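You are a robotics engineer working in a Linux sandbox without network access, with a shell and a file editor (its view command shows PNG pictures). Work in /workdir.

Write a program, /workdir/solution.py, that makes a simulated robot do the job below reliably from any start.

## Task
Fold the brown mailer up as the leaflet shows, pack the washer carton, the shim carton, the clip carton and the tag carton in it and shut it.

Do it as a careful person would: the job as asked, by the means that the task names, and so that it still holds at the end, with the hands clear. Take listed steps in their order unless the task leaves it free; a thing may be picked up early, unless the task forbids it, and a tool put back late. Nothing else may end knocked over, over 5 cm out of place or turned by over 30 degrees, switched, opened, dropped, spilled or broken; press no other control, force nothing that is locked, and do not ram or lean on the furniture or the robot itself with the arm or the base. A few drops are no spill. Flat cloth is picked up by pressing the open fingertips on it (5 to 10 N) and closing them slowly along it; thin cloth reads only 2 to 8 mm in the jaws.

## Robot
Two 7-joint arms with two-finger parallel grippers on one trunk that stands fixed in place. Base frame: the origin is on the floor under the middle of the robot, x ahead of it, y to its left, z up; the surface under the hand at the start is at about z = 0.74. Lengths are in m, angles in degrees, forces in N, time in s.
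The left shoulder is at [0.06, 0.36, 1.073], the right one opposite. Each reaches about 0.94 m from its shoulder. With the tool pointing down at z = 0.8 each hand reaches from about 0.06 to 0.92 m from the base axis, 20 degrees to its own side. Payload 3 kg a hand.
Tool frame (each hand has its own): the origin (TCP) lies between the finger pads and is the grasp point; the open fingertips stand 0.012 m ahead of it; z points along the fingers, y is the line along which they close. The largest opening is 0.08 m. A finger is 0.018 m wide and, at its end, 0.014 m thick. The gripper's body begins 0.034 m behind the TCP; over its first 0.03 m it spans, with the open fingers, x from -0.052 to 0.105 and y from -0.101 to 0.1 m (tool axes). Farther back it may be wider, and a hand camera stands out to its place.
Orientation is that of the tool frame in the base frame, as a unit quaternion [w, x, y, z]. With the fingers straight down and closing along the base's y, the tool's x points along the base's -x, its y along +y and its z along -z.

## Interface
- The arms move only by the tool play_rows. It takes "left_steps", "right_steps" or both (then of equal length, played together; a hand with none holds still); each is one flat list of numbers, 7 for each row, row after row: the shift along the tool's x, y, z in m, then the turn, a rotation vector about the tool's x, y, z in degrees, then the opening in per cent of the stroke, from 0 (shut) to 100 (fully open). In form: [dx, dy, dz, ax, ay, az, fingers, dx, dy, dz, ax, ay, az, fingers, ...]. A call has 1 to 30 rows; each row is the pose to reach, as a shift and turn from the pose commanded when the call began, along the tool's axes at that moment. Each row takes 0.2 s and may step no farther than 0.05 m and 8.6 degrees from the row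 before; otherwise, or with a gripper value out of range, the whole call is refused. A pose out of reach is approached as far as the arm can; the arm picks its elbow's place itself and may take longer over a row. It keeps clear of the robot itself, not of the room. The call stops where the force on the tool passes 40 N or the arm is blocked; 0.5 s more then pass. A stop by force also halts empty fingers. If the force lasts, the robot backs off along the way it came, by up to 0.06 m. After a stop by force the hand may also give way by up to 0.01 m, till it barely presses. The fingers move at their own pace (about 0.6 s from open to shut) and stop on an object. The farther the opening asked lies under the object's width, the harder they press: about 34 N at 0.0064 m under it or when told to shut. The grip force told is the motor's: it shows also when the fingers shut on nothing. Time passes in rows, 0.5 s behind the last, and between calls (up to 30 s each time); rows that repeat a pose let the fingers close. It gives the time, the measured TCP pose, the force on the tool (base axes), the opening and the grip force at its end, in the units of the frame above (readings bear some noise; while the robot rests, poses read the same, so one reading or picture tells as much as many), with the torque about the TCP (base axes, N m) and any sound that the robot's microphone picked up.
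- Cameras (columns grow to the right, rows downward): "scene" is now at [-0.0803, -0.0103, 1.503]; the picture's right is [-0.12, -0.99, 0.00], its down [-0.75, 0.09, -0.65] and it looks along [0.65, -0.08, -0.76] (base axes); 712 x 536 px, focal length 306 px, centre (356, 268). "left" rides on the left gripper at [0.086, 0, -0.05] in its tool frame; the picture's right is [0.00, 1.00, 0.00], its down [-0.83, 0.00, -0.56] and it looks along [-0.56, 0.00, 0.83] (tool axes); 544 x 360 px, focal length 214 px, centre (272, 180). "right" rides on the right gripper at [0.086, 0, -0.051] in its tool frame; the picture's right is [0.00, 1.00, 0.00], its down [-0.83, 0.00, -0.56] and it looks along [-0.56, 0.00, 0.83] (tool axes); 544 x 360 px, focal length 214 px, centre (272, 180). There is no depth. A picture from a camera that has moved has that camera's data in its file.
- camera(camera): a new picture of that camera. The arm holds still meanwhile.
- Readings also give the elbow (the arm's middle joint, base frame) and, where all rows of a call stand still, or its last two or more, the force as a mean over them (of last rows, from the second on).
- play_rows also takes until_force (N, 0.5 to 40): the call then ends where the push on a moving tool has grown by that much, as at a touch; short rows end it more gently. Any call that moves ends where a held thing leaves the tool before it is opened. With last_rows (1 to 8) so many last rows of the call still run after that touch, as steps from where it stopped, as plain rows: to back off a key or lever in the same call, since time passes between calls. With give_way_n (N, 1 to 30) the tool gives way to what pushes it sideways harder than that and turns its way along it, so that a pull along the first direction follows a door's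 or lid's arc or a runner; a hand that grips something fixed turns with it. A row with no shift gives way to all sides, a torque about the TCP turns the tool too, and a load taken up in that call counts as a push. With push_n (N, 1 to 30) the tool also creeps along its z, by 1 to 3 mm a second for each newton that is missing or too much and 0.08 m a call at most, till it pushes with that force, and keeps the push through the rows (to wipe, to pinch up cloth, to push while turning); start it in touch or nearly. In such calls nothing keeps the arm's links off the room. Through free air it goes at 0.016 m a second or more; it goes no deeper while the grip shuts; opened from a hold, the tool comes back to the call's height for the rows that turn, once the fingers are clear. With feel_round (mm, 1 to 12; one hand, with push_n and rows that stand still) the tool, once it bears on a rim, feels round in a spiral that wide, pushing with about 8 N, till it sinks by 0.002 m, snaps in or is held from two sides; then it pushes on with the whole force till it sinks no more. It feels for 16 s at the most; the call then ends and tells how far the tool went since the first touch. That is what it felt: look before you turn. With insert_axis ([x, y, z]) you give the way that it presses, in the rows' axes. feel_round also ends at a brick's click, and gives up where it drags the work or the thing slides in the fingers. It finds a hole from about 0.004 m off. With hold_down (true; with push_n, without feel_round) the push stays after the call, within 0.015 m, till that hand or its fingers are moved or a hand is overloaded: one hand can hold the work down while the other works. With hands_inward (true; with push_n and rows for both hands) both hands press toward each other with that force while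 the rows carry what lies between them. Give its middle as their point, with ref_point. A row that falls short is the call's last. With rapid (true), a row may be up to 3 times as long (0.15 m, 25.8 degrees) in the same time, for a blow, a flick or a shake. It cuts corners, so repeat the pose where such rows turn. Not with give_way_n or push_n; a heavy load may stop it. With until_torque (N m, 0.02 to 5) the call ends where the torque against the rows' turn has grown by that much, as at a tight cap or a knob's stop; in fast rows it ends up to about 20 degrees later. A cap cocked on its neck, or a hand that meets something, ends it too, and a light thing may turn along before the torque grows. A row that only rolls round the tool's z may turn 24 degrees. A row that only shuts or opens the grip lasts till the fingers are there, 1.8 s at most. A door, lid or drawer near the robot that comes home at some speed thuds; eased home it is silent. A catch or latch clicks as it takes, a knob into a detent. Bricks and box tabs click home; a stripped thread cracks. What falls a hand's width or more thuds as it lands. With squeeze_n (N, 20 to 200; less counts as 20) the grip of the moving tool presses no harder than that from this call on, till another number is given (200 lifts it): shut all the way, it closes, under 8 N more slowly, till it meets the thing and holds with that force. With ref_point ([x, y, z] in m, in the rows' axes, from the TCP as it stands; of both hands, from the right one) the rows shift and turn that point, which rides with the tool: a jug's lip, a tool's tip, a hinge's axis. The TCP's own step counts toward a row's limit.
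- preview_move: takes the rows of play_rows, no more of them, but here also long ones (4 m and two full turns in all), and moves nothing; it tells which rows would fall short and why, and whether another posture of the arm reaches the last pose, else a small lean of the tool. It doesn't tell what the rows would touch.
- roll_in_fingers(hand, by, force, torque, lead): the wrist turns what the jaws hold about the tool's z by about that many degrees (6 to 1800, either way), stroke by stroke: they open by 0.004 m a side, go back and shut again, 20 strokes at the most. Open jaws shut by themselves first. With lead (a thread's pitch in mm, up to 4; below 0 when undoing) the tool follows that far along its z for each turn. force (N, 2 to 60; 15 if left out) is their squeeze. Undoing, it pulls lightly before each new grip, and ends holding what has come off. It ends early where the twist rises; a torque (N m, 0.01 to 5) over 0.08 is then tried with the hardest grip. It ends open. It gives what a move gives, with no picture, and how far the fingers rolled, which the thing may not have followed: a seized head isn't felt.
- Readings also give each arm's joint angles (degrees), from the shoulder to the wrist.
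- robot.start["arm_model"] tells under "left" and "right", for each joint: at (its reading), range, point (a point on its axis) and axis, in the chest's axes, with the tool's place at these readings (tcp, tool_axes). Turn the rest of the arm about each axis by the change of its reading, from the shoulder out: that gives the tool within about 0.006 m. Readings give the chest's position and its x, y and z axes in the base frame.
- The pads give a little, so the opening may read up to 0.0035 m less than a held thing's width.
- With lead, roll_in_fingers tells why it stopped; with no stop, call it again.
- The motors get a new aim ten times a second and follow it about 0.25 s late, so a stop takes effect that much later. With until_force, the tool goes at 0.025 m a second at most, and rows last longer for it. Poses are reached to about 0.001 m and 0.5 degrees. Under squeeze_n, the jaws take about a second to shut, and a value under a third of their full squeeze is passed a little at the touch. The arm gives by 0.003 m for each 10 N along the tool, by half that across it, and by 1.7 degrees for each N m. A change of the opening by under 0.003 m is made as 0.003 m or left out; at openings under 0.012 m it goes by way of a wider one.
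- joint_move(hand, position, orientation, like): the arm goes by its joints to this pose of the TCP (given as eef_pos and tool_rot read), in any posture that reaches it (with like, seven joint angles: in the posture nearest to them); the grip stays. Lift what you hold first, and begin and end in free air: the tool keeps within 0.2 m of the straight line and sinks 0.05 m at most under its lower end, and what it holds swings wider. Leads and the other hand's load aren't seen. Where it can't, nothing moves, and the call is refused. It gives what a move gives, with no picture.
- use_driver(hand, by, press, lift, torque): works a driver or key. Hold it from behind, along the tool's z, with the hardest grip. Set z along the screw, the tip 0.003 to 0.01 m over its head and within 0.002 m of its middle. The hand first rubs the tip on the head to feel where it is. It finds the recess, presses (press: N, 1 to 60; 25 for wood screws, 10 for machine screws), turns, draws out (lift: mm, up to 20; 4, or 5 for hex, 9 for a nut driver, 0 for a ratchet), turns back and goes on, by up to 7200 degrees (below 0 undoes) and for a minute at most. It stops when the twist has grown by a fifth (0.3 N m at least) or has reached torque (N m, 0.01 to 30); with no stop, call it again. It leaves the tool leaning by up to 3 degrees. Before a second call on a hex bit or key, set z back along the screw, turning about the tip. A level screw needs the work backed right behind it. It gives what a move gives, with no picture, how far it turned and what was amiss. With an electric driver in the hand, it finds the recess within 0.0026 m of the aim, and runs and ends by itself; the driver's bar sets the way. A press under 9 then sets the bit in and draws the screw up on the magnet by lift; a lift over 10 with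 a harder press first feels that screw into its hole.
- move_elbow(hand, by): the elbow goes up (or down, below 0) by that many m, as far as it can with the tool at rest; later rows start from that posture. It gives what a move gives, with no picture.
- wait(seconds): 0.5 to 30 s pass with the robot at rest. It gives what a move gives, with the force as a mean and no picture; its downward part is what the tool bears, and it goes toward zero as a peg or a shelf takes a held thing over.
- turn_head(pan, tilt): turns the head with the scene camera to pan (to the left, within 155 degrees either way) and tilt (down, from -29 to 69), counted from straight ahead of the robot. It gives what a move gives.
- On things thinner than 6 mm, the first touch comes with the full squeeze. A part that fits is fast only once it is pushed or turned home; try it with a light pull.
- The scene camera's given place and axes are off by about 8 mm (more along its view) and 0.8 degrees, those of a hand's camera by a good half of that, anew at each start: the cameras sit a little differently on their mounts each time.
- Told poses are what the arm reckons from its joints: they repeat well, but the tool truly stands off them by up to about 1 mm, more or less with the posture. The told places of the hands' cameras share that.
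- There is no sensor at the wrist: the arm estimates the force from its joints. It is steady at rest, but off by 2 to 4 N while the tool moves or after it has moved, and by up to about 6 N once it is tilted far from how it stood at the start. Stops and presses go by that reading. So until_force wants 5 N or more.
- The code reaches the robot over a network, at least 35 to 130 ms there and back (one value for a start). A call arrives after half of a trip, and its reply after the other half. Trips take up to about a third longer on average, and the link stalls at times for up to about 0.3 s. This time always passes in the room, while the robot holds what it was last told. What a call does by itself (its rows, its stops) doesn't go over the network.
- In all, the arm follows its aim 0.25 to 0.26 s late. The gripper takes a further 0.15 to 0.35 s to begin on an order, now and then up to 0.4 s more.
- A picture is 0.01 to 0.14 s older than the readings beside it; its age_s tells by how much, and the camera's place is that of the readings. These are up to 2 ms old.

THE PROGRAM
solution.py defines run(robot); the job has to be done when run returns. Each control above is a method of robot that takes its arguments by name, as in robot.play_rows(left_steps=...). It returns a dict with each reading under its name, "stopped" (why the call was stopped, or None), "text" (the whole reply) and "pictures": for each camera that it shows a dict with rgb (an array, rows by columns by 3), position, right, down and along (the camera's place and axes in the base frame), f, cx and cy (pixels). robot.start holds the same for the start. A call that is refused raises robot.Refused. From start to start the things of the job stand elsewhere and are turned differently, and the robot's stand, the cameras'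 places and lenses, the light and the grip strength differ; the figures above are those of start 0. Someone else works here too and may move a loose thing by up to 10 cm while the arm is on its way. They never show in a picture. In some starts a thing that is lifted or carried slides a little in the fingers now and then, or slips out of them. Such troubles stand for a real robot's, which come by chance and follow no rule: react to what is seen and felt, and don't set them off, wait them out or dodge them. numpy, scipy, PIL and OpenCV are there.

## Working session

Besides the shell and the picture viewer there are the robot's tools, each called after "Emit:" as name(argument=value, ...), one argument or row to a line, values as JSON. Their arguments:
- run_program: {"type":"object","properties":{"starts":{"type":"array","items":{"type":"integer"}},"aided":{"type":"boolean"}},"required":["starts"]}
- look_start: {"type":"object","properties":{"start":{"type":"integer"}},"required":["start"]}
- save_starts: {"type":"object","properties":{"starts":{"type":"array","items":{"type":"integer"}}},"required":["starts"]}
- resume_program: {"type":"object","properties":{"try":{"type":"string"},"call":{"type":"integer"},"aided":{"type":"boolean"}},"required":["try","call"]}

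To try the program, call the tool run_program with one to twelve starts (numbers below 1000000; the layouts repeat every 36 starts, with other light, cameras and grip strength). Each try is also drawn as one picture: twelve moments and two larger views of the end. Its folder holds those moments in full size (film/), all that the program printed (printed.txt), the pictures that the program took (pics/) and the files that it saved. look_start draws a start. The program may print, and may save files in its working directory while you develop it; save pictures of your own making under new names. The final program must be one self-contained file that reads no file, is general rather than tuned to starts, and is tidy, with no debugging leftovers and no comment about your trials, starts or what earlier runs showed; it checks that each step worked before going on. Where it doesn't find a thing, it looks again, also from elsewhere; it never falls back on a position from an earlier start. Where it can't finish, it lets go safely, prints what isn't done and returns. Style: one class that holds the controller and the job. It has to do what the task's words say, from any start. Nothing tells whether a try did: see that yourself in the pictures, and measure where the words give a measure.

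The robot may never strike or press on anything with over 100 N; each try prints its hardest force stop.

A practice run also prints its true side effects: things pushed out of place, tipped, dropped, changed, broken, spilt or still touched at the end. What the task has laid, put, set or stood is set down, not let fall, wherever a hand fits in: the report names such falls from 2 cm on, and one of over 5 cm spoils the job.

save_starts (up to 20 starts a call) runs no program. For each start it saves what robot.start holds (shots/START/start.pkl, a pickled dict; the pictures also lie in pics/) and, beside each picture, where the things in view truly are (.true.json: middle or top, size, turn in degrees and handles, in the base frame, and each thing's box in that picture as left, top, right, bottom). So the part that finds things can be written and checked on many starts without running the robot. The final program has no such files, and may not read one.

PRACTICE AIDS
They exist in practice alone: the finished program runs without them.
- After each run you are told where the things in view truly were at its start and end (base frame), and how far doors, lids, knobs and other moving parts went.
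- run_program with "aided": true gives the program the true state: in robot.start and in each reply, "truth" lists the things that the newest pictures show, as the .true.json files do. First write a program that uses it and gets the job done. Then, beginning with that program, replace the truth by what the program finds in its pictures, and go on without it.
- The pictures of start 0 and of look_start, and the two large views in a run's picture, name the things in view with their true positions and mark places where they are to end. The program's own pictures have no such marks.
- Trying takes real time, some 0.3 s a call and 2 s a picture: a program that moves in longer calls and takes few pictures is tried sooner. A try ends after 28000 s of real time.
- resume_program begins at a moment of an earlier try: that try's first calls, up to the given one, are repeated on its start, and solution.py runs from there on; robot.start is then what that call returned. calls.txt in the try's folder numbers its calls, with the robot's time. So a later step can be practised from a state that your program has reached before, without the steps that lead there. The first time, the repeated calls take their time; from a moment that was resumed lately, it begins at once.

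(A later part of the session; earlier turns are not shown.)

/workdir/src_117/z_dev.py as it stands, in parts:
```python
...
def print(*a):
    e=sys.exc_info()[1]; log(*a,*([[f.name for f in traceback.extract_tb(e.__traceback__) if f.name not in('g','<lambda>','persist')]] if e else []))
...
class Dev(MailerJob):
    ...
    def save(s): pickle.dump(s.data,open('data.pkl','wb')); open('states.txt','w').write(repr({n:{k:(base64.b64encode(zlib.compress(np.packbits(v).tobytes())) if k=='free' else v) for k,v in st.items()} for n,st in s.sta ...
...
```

```bash
cd /workdir && ls runs/118_start246/pics | grep png | tr '\n' ' '; echo; sed -n 40,112p runs/118_start246/calls.txt | tr '\n' ';'; echo; sed -n 283,312p runs/118_start246/calls.txt | tr '\n' ';'; echo; echo 241; sed -n 305,362p runs/118_start241/calls.txt | tr '\n' ';'; echo; echo 242; sed -n 288,320p runs/118_start242/calls.txt | tr '\n' ';'
```

```text
000_left.png 000_right.png 000_scene.png 004_scene.png 008_left.png 010_left.png 013_left.png 018_right.png 020_right.png 023_right.png 030_left.png 031_right.png 045_left.png 046_right.png 053_right.png 066_right.png 070_right.png 082_right.png 086_right.png 102_left.png 114_left.png 117_left.png 130_left.png 132_right.png 133_scene.png 138_right.png 144_right.png 150_right.png 191_right.png 195_right.png 199_right.png 217_right.png 221_right.png 230_right.png 231_scene.png 257_left.png 275_left.png 278_left.png 282_left.png 285_left.png 294_left.png 295_scene.png 320_left.png 323_right.png 324_scene.png 329_scene.png 332_left.png 343_left.png 347_left.png 348_scene.png 351_left.png 364_left.png 366_scene.png 370_left.png 382_left.png 387_scene.png 390_right.png 404_right.png 406_scene.png 410_right.png 423_right.png 427_left.png 429_right.png 430_scene.png 452_left.png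 454_right.png 455_scene.png 457_left.png 459_right.png 460_scene.png 479_left.png 482_right.png 483_scene.png 503_left.png 505_right.png 506_scene.png 508_left.png 510_right.png 511_scene.png 527_right.png 543_left.png 545_right.png 546_scene.png 548_right.png 
40 67.5 s joint_move;41 68.4 s play_rows;42 70.2 s joint_move;43 71.5 s play_rows;44 71.6 s camera;45 72.7 s play_rows;46 74.3 s play_rows;47 77.0 s play_rows;48 78.7 s play_rows;49 80.5 s play_rows;50 82.6 s play_rows;51 83.9 s play_rows;52 86.2 s play_rows;53 87.5 s joint_move;54 87.6 s camera;55 89.9 s joint_move;56 92.0 s play_rows;57 92.0 s camera;58 93.2 s play_rows;59 94.7 s play_rows;60 97.7 s play_rows;61 99.7 s play_rows;62 101.5 s play_rows;63 103.7 s play_rows;64 104.8 s play_rows;65 107.1 s play_rows;66 108.7 s joint_move;67 108.8 s camera;68 110.1 s joint_move;69 111.5 s play_rows;70 111.5 s camera;71 113.4 s play_rows;72 115.0 s play_rows;73 117.9 s play_rows;74 119.1 s play_rows;75 120.7 s play_rows;76 122.4 s play_rows;77 124.6 s play_rows;78 125.8 s play_rows;79 127.2 s play_rows;80 129.0 s joint_move;81 130.7 s joint_move;82 132.1 s play_rows;83 132.1 s camera;84 133.3 s play_rows;85 134.8 s play_rows;86 137.8 s play_rows;87 139.6 s play_rows;88 141.4 s play_rows;89 143.7 s play_rows;90 144.9 s play_rows;91 146.5 s play_rows;92 148.2 s joint_move;93 148.3 s camera;94 150.1 s joint_move;95 151.4 s play_rows;96 151.5 s camera;97 152.6 s play_rows;98 154.1 s play_rows;99 156.9 s play_rows;100 158.3 s play_rows;101 159.8 s play_rows;102 161.6 s play_rows;103 163.6 s play_rows;104 164.7 s play_rows;105 165.5 s play_rows;106 167.7 s joint_move;107 167.8 s camera;108 170.5 s joint_move;109 170.5 s camera;110 170.6 s camera;111 171.8 s play_rows;112 174.3 s joint_move;
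283 499.6 s camera;284 503.0 s play_rows;285 505.4 s joint_move;286 506.4 s play_rows;287 509.1 s joint_move;288 509.2 s camera;289 512.2 s joint_move;290 513.8 s play_rows;291 513.8 s camera;292 515.0 s play_rows;293 516.3 s play_rows;294 519.7 s play_rows;295 521.1 s play_rows;296 522.9 s play_rows;297 525.4 s play_rows;298 526.6 s play_rows;299 527.8 s play_rows;300 530.1 s joint_move;301 531.1 s play_rows;302 531.2 s camera;303 533.0 s play_rows;304 534.2 s play_rows;305 535.5 s joint_move;306 535.5 s camera;307 535.7 s camera;308 538.6 s joint_move;309 540.0 s play_rows;310 540.0 s camera;311 541.2 s play_rows;312 542.5 s play_rows;
241
305 564.2 s joint_move;306 565.1 s play_rows;307 565.2 s camera;308 567.1 s play_rows;309 567.2 s camera;310 568.3 s play_rows;311 570.3 s joint_move;312 571.7 s play_rows;313 571.8 s camera;314 572.9 s play_rows;315 574.2 s play_rows;316 576.8 s play_rows;317 579.0 s play_rows;318 580.8 s play_rows;319 583.2 s play_rows;320 584.3 s play_rows;321 585.5 s play_rows;322 588.1 s joint_move;323 589.5 s play_rows;324 589.6 s camera;325 591.4 s play_rows;326 592.8 s play_rows;327 594.2 s joint_move;328 594.3 s camera;329 594.5 s camera;330 596.8 s joint_move;331 598.2 s play_rows;332 598.2 s camera;333 599.4 s play_rows;334 600.7 s play_rows;335 603.3 s play_rows;336 609.5 s play_rows;337 612.6 s play_rows;338 614.4 s play_rows;339 616.6 s play_rows;340 617.7 s play_rows;341 619.1 s play_rows;342 620.5 s joint_move;343 621.9 s play_rows;344 622.0 s camera;345 623.8 s play_rows;346 626.4 s joint_move;347 626.5 s camera;348 629.0 s joint_move;349 629.1 s camera;350 629.2 s camera;351 632.8 s play_rows;352 635.3 s joint_move;353 638.4 s play_rows;354 640.5 s play_rows;355 641.5 s play_rows;356 643.2 s joint_move;357 644.8 s play_rows;358 647.1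 s play_rows;359 653.9 s play_rows;360 657.3 s play_rows;361 659.0 s play_rows;362 661.2 s play_rows;
242
288 533.0 s camera;289 534.8 s play_rows;290 535.9 s play_rows;291 537.9 s joint_move;292 538.0 s camera;293 540.9 s joint_move;294 542.4 s play_rows;295 542.5 s camera;296 543.6 s play_rows;297 545.0 s play_rows;298 547.5 s play_rows;299 551.2 s play_rows;300 553.0 s play_rows;301 555.4 s play_rows;302 556.5 s play_rows;303 557.7 s play_rows;304 559.7 s joint_move;305 562.5 s joint_move;306 563.6 s play_rows;307 563.7 s camera;308 566.2 s play_rows;309 567.5 s play_rows;310 569.4 s joint_move;311 569.5 s camera;312 569.7 s camera;313 572.1 s joint_move;314 575.2 s joint_move;315 576.5 s play_rows;316 576.6 s camera;317 577.7 s play_rows;318 579.1 s play_rows;319 581.7 s play_rows;320 586.8 s play_rows;
```

```bash
cd /workdir && python3 - <<'E'
import glob,re
for d in sorted(glob.glob('runs/11[78]_start*')):
    L=[l.split() for l in open(d+'/calls.txt')]
    t=[float(l[1]) for l in L]; n=[l[3] for l in L]
    dt=[t[0]]+[b-a for a,b in zip(t,t[1:])]
    out=[]
    i=0
    while i<len(L):
        if n[i]=='camera':
            j=i+1; seq=[]
            while j<len(L) and n[j]=='play_rows':
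                seq.append(dt[j]); j+=1
            if len(seq)>=5 and seq[0]<2.1 and 1.2<seq[1]<2.4 and 1.9<seq[2]<4.2:
                out.append((i+1,round(t[i]),len(seq),'/'.join(f'{x:.1f}' for x in seq[3:])))
            i=j
        else: i+=1
    print('==',d,len(out))
    for o in out: print('    ',*o)
E
```

```text
== runs/117_start227 8
     44 65 9 1.5/1.6/1.8/1.9/1.2/2.2
     57 87 9 1.8/1.5/1.8/2.0/1.2/1.4
     69 105 9 3.7/1.5/1.8/2.2/1.3/1.4
     82 130 8 3.4/1.6/1.7/2.0/1.2
     268 481 9 6.6/3.2/1.7/2.2/1.2/1.4
     286 515 10 6.6/1.4/3.1/1.8/2.2/1.1/1.4
     306 552 10 6.6/1.8/3.5/1.8/2.2/1.1/1.4
     325 587 9 6.6/3.2/1.7/2.0/1.2/1.4
== runs/117_start228 7
     24 40 9 2.2/1.6/1.8/2.0/1.3/1.4
     58 99 9 2.2/1.7/1.8/2.1/1.2/1.5
     71 122 9 1.2/1.6/1.8/2.3/1.2/0.8
     249 476 9 6.8/3.2/1.8/2.0/1.2/1.5
     267 512 10 6.6/1.5/3.2/1.8/2.0/1.4/1.4
     287 550 10 6.6/1.8/3.3/1.8/2.2/1.2/1.4
     306 586 10 6.6/1.6/3.2/1.8/2.0/1.3/1.4
== runs/117_start229 6
     24 38 9 1.9/2.0/1.8/1.9/1.2/1.4
     57 90 9 2.5/1.6/1.7/2.0/1.2/0.9
     244 442 10 6.6/0.9/3.1/1.8/2.0/1.1/1.4
     282 506 10 6.5/0.8/3.1/1.8/1.9/1.2/1.4
     302 539 9 6.3/3.2/1.8/2.1/1.2/1.3
     320 571 9 6.4/3.2/1.7/2.0/1.1/1.4
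== runs/117_start230 8
     44 69 9 2.7/1.7/1.7/2.2/1.1/1.4
     57 93 9 1.4/1.5/1.7/2.0/1.1/1.4
     70 116 9 2.3/1.6/1.7/2.2/1.1/1.4
     83 136 8 3.4/1.6/1.7/2.2/1.1
     272 494 10 6.5/0.8/3.1/1.7/2.0/1.1/1.4
     310 560 10 6.6/1.5/3.2/1.7/2.0/1.1/1.4
     330 597 10 6.5/1.0/3.3/1.7/2.2/1.1/1.3
     349 632 10 6.5/1.0/3.1/1.8/2.1/1.2/1.3
== runs/117_start231 8
     44 67 9 3.4/1.5/1.8/2.2/1.2/1.4
     56 88 9 3.3/1.6/1.8/2.2/1.2/1.5
     69 112 9 2.4/1.6/1.8/2.2/1.2/1.4
     81 133 8 2.9/1.9/1.8/2.2/1.2
     269 491 10 6.6/1.0/3.2/1.8/2.2/1.2/1.3
     307 558 10 6.6/1.8/3.2/1.8/2.0/1.3/1.4
     327 595 10 6.6/0.8/3.2/1.8/2.2/1.2/1.4
     346 630 9 6.6/3.2/1.8/2.0/1.2/1.4
== runs/117_start232 8
     24 43 9 3.0/1.7/1.8/2.0/1.4/1.4
     36 66 6 2.5/1.2/1.5
     49 84 9 2.2/1.7/1.8/2.2/1.2/1.5
     83 146 8 1.4/1.7/1.8/2.2/1.2
     279 535 10 6.6/1.9/3.2/1.8/2.2/1.2/1.6
     298 571 10 6.6/1.1/3.2/1.8/2.2/1.2/1.5
     318 610 9 6.7/3.2/1.8/2.1/1.2/1.4
     336 642 9 5.7/3.2/1.8/2.1/1.2/1.4
== runs/117_start233 7
     44 71 9 1.9/1.6/1.8/2.0/1.3/1.4
     57 94 9 2.4/1.6/1.8/2.2/1.2/1.4
     70 116 8 2.4/1.6/1.8/2.1/1.2
     244 456 10 6.6/1.0/3.1/1.9/2.0/1.9/1.4
     282 524 10 6.7/1.5/3.2/1.8/2.0/1.2/1.3
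     302 559 9 6.1/3.6/1.8/2.0/1.2/1.3
     320 593 10 6.8/1.6/3.1/1.8/2.2/1.3/1.4
== runs/117_start234 6
     24 38 9 2.5/1.6/1.8/2.1/1.2/1.3
     58 93 9 1.4/1.5/1.8/2.2/1.1/0.8
     248 453 9 6.6/3.2/1.7/1.9/1.2/1.3
     266 487 9 5.5/3.2/1.7/2.4/1.1/1.5
     285 519 10 6.6/1.2/3.1/1.8/1.9/1.3/1.4
     304 553 10 7.3/1.0/3.2/1.7/2.1/1.9/1.4
== runs/117_start235 7
     24 39 9 3.1/2.0/1.9/2.0/1.2/1.5
     57 97 9 2.6/1.7/1.9/2.1/1.2/1.5
     70 120 9 2.7/1.7/1.8/2.3/1.2/0.9
     265 507 10 6.6/1.6/3.3/1.8/2.3/1.2/1.4
     284 541 10 6.6/1.2/3.3/1.8/2.1/1.2/1.4
     304 579 10 6.6/2.0/3.2/1.9/2.3/1.2/1.5
     323 614 10 6.6/2.1/3.2/1.8/2.3/1.2/1.5
== runs/117_start236 7
     24 38 9 2.7/1.6/1.7/2.0/1.1/1.4
     61 96 9 2.2/1.5/1.7/2.0/1.3/1.4
     73 115 8 1.8/1.5/1.8/2.1/1.2
     260 466 10 6.5/1.4/3.1/1.8/2.1/1.2/1.3
     279 497 10 6.5/0.8/3.1/1.8/2.1/1.2/1.4
     299 531 10 6.6/1.3/3.2/1.8/1.9/1.2/1.3
     318 566 10 6.7/1.6/3.1/1.8/2.1/1.2/1.5
== runs/117_start237 7
     24 40 9 2.6/1.6/1.8/2.1/1.2/1.6
     37 65 9 3.4/1.6/1.8/1.9/1.2/1.4
     70 120 9 2.4/1.9/1.8/2.2/1.2/0.8
     255 481 10 6.6/1.2/3.2/1.8/2.2/1.2/2.1
     274 516 9 6.6/3.2/1.7/2.2/1.2/1.4
     293 550 9 6.6/3.2/1.7/2.2/1.2/1.4
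     311 584 10 6.6/1.7/3.2/1.8/2.0/1.2/1.4
== runs/117_start238 7
     24 38 9 2.7/1.6/1.7/2.1/1.2/1.3
     57 88 8 1.9/1.6/1.7/2.2/1.1
     290 510 8 6.1/1.8/2.5/1.2/0.9
     343 590 9 4.0/3.1/1.8/1.9/1.1/1.4
     380 650 10 6.5/1.6/3.1/1.8/2.1/1.2/1.3
     400 687 10 6.6/0.7/3.2/1.7/2.0/1.1/1.3
     419 721 10 6.6/1.7/3.2/1.7/2.2/1.1/1.4
== runs/118_start239 7
     24 42 9 3.4/1.6/1.8/2.0/1.3/1.4
     58 100 9 1.8/1.6/1.8/2.3/1.2/1.4
     71 123 9 1.6/1.6/1.8/2.0/1.2/0.9
     275 519 10 6.8/0.8/3.3/1.8/2.2/1.2/1.4
     294 555 9 5.9/3.2/1.8/2.3/1.2/1.4
     313 589 10 6.8/0.9/3.2/1.8/2.0/1.2/1.4
     332 626 10 6.7/1.4/3.2/1.8/2.2/1.2/1.4
== runs/118_start240 7
     24 37 9 2.0/1.5/1.8/1.9/1.2/1.4
     57 91 9 3.1/1.6/1.8/2.1/1.2/0.7
     239 442 9 6.4/3.1/1.8/2.2/1.1/1.4
     257 472 8 5.5/1.8/2.4/1.1/1.0
     295 535 9 4.0/3.2/1.7/2.2/1.2/1.3
     314 566 9 6.3/3.2/1.7/2.2/1.2/1.3
     351 635 10 6.6/1.3/3.6/1.7/2.2/1.2/1.3
== runs/118_start241 8
     44 67 9 1.5/1.6/1.8/1.9/1.2/1.4
     57 90 9 3.4/1.6/1.8/2.1/1.2/1.4
     70 113 9 2.1/1.6/1.8/1.9/1.2/0.9
     256 471 10 6.5/1.6/3.2/1.7/2.2/1.1/1.6
     275 505 9 6.6/3.1/1.8/2.2/1.1/1.4
     294 539 10 6.6/1.5/3.2/1.8/2.1/1.2/1.4
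     313 572 8 2.2/1.8/2.4/1.1/1.2
     332 598 9 6.2/3.1/1.8/2.2/1.1/1.4
== runs/118_start242 8
     24 38 9 1.9/1.6/1.8/2.1/1.2/1.4
     58 92 9 1.8/1.6/1.8/2.1/1.2/1.4
     71 114 8 1.6/1.6/1.7/2.0/1.3
     256 471 10 6.6/1.8/4.0/1.7/2.2/1.2/1.4
     275 506 10 6.6/1.5/3.2/1.8/2.2/1.2/1.3
     295 542 8 3.7/1.8/2.4/1.1/1.2
     316 577 9 5.1/3.1/1.8/2.2/1.9/1.4
     334 607 10 6.6/1.2/3.2/1.7/2.2/1.2/1.4
== runs/118_start243 8
     24 38 9 3.0/1.5/1.8/2.1/1.9/1.5
     57 89 9 1.2/1.5/1.8/1.9/1.2/1.4
     70 110 9 3.7/1.6/1.7/2.0/1.1/1.4
     82 130 8 2.3/1.6/1.8/1.9/1.2
     270 484 10 6.6/0.8/3.1/1.8/2.1/1.2/1.3
     308 551 10 6.5/1.8/3.2/1.7/2.0/1.1/1.4
     328 588 9 6.2/3.1/1.8/2.2/1.1/1.5
     346 622 10 6.6/1.4/3.1/1.8/2.1/1.3/1.3
== runs/118_start244 7
     44 69 6 2.4/1.3/1.4
     58 91 9 2.7/1.6/1.8/2.1/1.2/1.8
     71 115 8 2.1/1.6/1.8/2.0/1.3
     272 505 10 6.7/1.0/3.2/1.8/2.1/1.2/1.5
     291 540 10 6.6/0.9/3.2/1.8/2.1/1.2/1.4
     311 576 9 6.2/3.2/1.8/2.1/1.2/1.5
     348 645 10 6.6/2.1/3.2/1.8/2.3/1.2/1.4
== runs/118_start245 6
     24 39 9 2.2/1.7/1.8/2.1/1.3/1.4
     57 90 9 3.1/1.6/1.9/2.4/1.3/0.9
     263 497 10 6.6/1.4/3.3/1.9/2.0/1.3/1.4
     282 534 9 6.6/3.3/1.8/2.1/1.2/1.5
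     301 570 10 6.6/1.6/3.2/1.9/2.1/1.2/1.5
     320 605 9 6.6/3.2/1.8/2.1/1.2/1.5
== runs/118_start246 10
     44 72 8 1.7/1.8/2.1/1.3/2.3
     57 92 8 2.0/1.8/2.2/1.1/2.3
     70 112 9 1.2/1.6/1.7/2.2/1.2/1.4
     83 132 8 1.8/1.8/2.3/1.2/1.6
     96 152 9 1.4/1.5/1.8/2.0/1.1/0.8
     291 514 8 1.4/1.8/2.5/1.2/1.2
     310 540 9 6.7/3.1/1.8/2.0/1.1/1.4
     328 572 9 5.3/3.2/1.8/2.1/1.2/1.3
     347 605 10 6.6/0.8/3.2/1.7/2.2/1.2/1.3
     366 641 10 6.7/0.9/3.2/1.8/2.1/1.2/1.3
== runs/118_start247 5
     55 84 9 1.3/1.6/1.7/2.2/1.9/0.7
     240 433 10 6.6/1.3/3.2/1.7/2.2/1.1/1.4
     259 466 9 6.4/3.2/1.7/1.9/1.2/1.4
     296 528 10 6.6/1.1/3.2/1.7/2.2/1.2/1.3
     315 562 10 6.6/1.8/3.2/1.8/2.0/1.3/1.5
== runs/118_start248 7
     45 73 9 1.8/1.6/1.8/2.1/1.2/1.4
     57 92 9 2.8/1.6/1.7/2.2/1.2/1.4
     70 116 8 2.8/1.6/1.8/2.0/1.1
     257 476 10 6.6/1.6/3.2/1.8/1.9/1.2/1.4
     295 543 10 6.6/1.6/3.1/1.8/2.2/1.2/1.3
     315 579 9 6.4/3.2/1.8/1.9/1.2/1.4
     333 610 9 5.6/3.1/1.8/2.0/1.2/1.4
== runs/118_start249 7
     24 40 9 2.4/1.6/1.8/2.0/1.3/1.4
     37 64 9 3.2/1.6/1.8/2.2/1.2/1.5
     70 120 8 1.4/1.7/1.8/2.2/1.3
     274 518 10 6.6/1.4/3.2/1.8/2.3/1.2/1.4
     293 554 10 6.6/2.0/3.2/1.8/2.2/1.4/1.4
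     313 593 9 6.7/3.2/1.8/2.2/1.2/1.4
     350 666 10 6.7/1.6/3.5/1.8/2.3/1.1/1.5
== runs/118_start250 7
     24 40 9 1.9/1.6/1.7/2.0/1.1/1.4
     57 92 9 2.8/1.5/1.8/2.2/1.1/1.4
     70 114 8 2.0/1.5/1.8/1.9/1.4
     248 459 10 6.5/1.0/3.1/1.8/2.4/1.1/1.4
     267 491 9 5.5/3.5/1.7/2.2/1.2/1.3
     286 524 10 7.4/0.9/3.2/1.7/2.2/1.4/1.4
     305 558 10 6.6/0.7/3.2/1.8/2.1/1.2/1.4
```

```bash
cd /workdir && python3 - <<'E'
from PIL import Image, ImageDraw
import glob
def sheet(items,name,W=375,H=250,cols=4):
    out=Image.new('RGB',(W*cols,H*((len(items)+cols-1)//cols)))
    for k,f in enumerate(items):
        im=Image.open(f).convert('RGB').resize((W,H),Image.LANCZOS)
        ImageDraw.Draw(im).text((2,2),f.split('start')[1].replace('/pics/',' '),fill='yellow')
        out.paste(im,(W*(k%cols),H*(k//cols)))
    out.save(name)
p='runs/118_start246/pics/'
items=[p+x+'.png' for x in '053_right 066_right 070_right 082_right 086_right 102_left 114_left 117_left 332_left 343_left 347_left 348_scene'.split()]
sheet(items,'m2.png')
for s in (241,242):
    print(s,[f.split('/')[-1] for f in sorted(glob.glob(f'runs/118_start{s}/pics/*.png')) if 320<int(f.split('/')[-1][:3])<400])
E
```

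```text
241 ['329_left.png', '333_scene.png', '336_right.png', '350_right.png', '352_scene.png', '356_right.png', '367_right.png', '371_right.png', '372_scene.png', '375_right.png', '387_right.png', '391_left.png', '393_right.png', '394_scene.png']
242 ['329_left.png', '333_scene.png', '336_right.png', '348_right.png', '353_right.png', '354_scene.png', '358_right.png', '370_right.png', '373_scene.png', '377_right.png', '390_right.png', '394_left.png', '396_right.png', '397_scene.png']
```

View /workdir/m2.png

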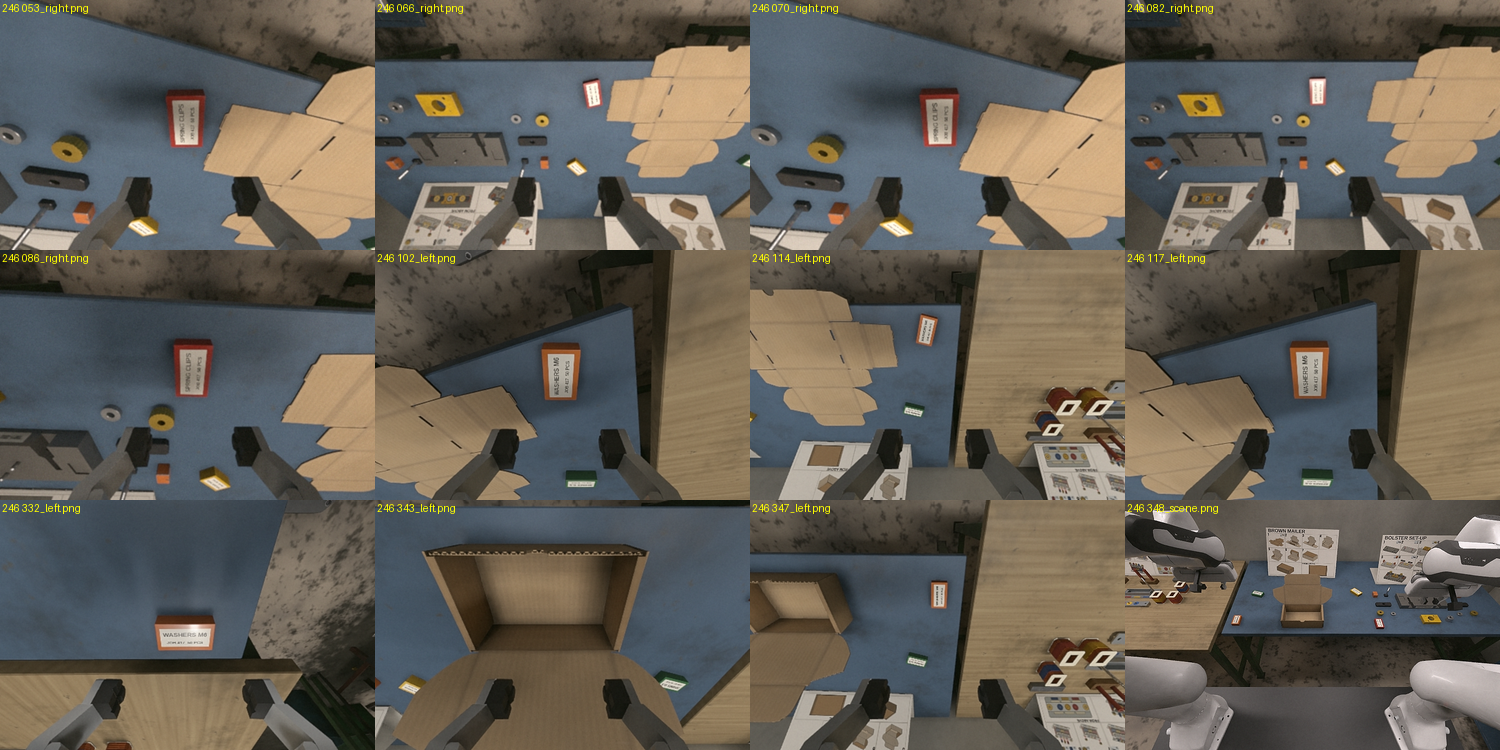

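```bash
cd /workdir && python3 - <<'E'
from PIL import Image, ImageDraw
import glob
def sheet(items,name,W=375,H=250,cols=4):
    out=Image.new('RGB',(W*cols,H*((len(items)+cols-1)//cols)))
    for k,f in enumerate(items):
        im=Image.open(f).convert('RGB').resize((W,H),Image.LANCZOS)
        ImageDraw.Draw(im).text((2,2),f.split('start')[1].replace('/pics/',' '),fill='yellow')
        out.paste(im,(W*(k%cols),H*(k//cols)))
    out.save(name)
items=[]
for s,c in ((240,257),(241,313),(242,295)):
    d=f'runs/118_start{s}'
    L=[l.split() for l in open(d+'/calls.txt')]
    k=sum(1 for l in L[:c] if l[3]=='camera')-1
    fs=[f for f in sorted(glob.glob(d+'/pics/*.png')) if not f.split('/')[-1].startswith('000')]
    items+=fs[k:k+4]
print(items)
sheet(items,'m3.png')
E
sed -n 255,300p runs/118_start240/calls.txt | tr '\n' ';'; echo; sed -n 172,284p runs/118_start246/calls.txt | tr '\n' ';'
```

```text
['runs/118_start240/pics/296_left.png', 'runs/118_start240/pics/308_left.png', 'runs/118_start240/pics/312_left.png', 'runs/118_start240/pics/313_scene.png', 'runs/118_start241/pics/356_right.png', 'runs/118_start241/pics/367_right.png', 'runs/118_start241/pics/371_right.png', 'runs/118_start241/pics/372_scene.png', 'runs/118_start242/pics/336_right.png', 'runs/118_start242/pics/348_right.png', 'runs/118_start242/pics/353_right.png', 'runs/118_start242/pics/354_scene.png']
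255 471.0 s joint_move;256 472.4 s play_rows;257 472.4 s camera;258 473.5 s play_rows;259 474.9 s play_rows;260 477.4 s play_rows;261 482.9 s play_rows;262 484.7 s play_rows;263 487.1 s play_rows;264 488.2 s play_rows;265 489.2 s play_rows;266 491.4 s joint_move;267 492.9 s play_rows;268 493.0 s camera;269 495.5 s play_rows;270 496.7 s play_rows;271 498.0 s joint_move;272 498.1 s camera;273 498.2 s camera;274 500.0 s joint_move;275 501.8 s joint_move;276 504.9 s play_rows;277 507.1 s play_rows;278 509.0 s play_rows;279 510.7 s play_rows;280 511.9 s play_rows;281 514.5 s play_rows;282 515.8 s play_rows;283 517.8 s play_rows;284 520.4 s play_rows;285 523.7 s joint_move;286 523.8 s camera;287 526.3 s joint_move;288 526.4 s camera;289 526.4 s camera;290 527.6 s play_rows;291 530.1 s joint_move;292 531.0 s play_rows;293 533.6 s joint_move;294 534.9 s play_rows;295 535.0 s camera;296 536.1 s play_rows;297 537.5 s play_rows;298 540.0 s play_rows;299 544.0 s play_rows;300 547.2 s play_rows;
172 288.8 s play_rows;173 294.4 s wait;174 297.1 s play_rows;175 299.7 s play_rows;176 303.1 s play_rows;177 304.8 s play_rows;178 306.2 s play_rows;179 311.8 s wait;180 314.5 s play_rows;181 315.3 s play_rows;182 316.2 s play_rows;183 317.3 s joint_move;184 317.4 s camera;185 318.5 s play_rows;186 319.3 s play_rows;187 320.0 s joint_move;188 320.1 s camera;189 322.5 s play_rows;190 324.3 s play_rows;191 326.4 s play_rows;192 331.0 s play_rows;193 332.8 s play_rows;194 333.6 s play_rows;195 334.9 s joint_move;196 334.9 s camera;197 335.0 s camera;198 339.3 s play_rows;199 341.5 s play_rows;200 343.7 s play_rows;201 346.0 s play_rows;202 347.8 s play_rows;203 350.1 s play_rows;204 351.9 s play_rows;205 354.5 s play_rows;206 356.3 s play_rows;207 358.4 s play_rows;208 360.2 s play_rows;209 362.8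 s play_rows;210 364.3 s play_rows;211 366.5 s play_rows;212 368.6 s play_rows;213 371.2 s joint_move;214 373.5 s play_rows;215 375.7 s play_rows;216 377.6 s play_rows;217 379.8 s play_rows;218 382.2 s play_rows;219 382.9 s play_rows;220 386.2 s joint_move;221 386.2 s camera;222 389.1 s play_rows;223 393.4 s play_rows;224 395.1 s play_rows;225 396.5 s play_rows;226 402.1 s wait;227 404.8 s play_rows;228 407.4 s play_rows;229 410.8 s play_rows;230 412.6 s play_rows;231 413.9 s play_rows;232 419.5 s wait;233 422.2 s play_rows;234 423.0 s play_rows;235 424.0 s play_rows;236 425.1 s joint_move;237 425.2 s camera;238 426.4 s play_rows;239 427.2 s joint_move;240 427.3 s camera;241 428.4 s play_rows;242 429.2 s play_rows;243 430.0 s joint_move;244 430.1 s camera;245 431.1 s play_rows;246 431.9 s joint_move;247 431.9 s camera;248 434.4 s play_rows;249 436.1 s play_rows;250 438.3 s play_rows;251 442.9 s play_rows;252 444.6 s play_rows;253 445.4 s play_rows;254 446.7 s joint_move;255 446.8 s camera;256 446.9 s camera;257 451.4 s play_rows;258 453.6 s play_rows;259 455.8 s play_rows;260 458.1 s play_rows;261 460.3 s play_rows;262 462.7 s play_rows;263 464.4 s play_rows;264 465.8 s play_rows;265 467.6 s play_rows;266 469.9 s play_rows;267 471.7 s play_rows;268 473.5 s play_rows;269 475.2 s play_rows;270 477.4 s play_rows;271 479.1 s play_rows;272 481.8 s play_rows;273 483.4 s play_rows;274 485.5 s play_rows;275 487.5 s play_rows;276 489.4 s play_rows;277 491.4 s play_rows;278 493.8 s play_rows;279 496.2 s joint_move;280 496.3 s camera;281 499.4 s joint_move;282 499.5 s camera;283 499.6 s camera;284 503.0 s play_rows;
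```

View /workdir/m3.png

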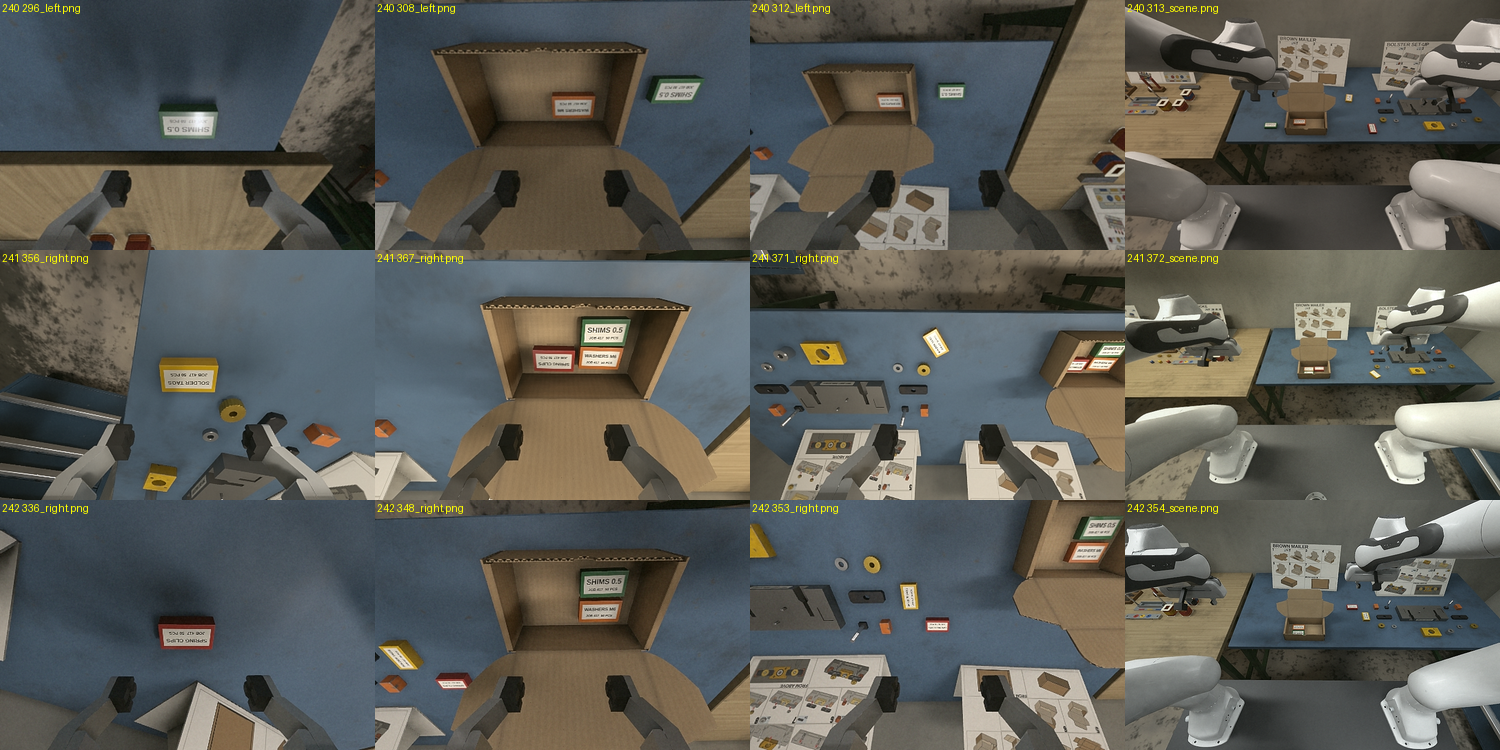

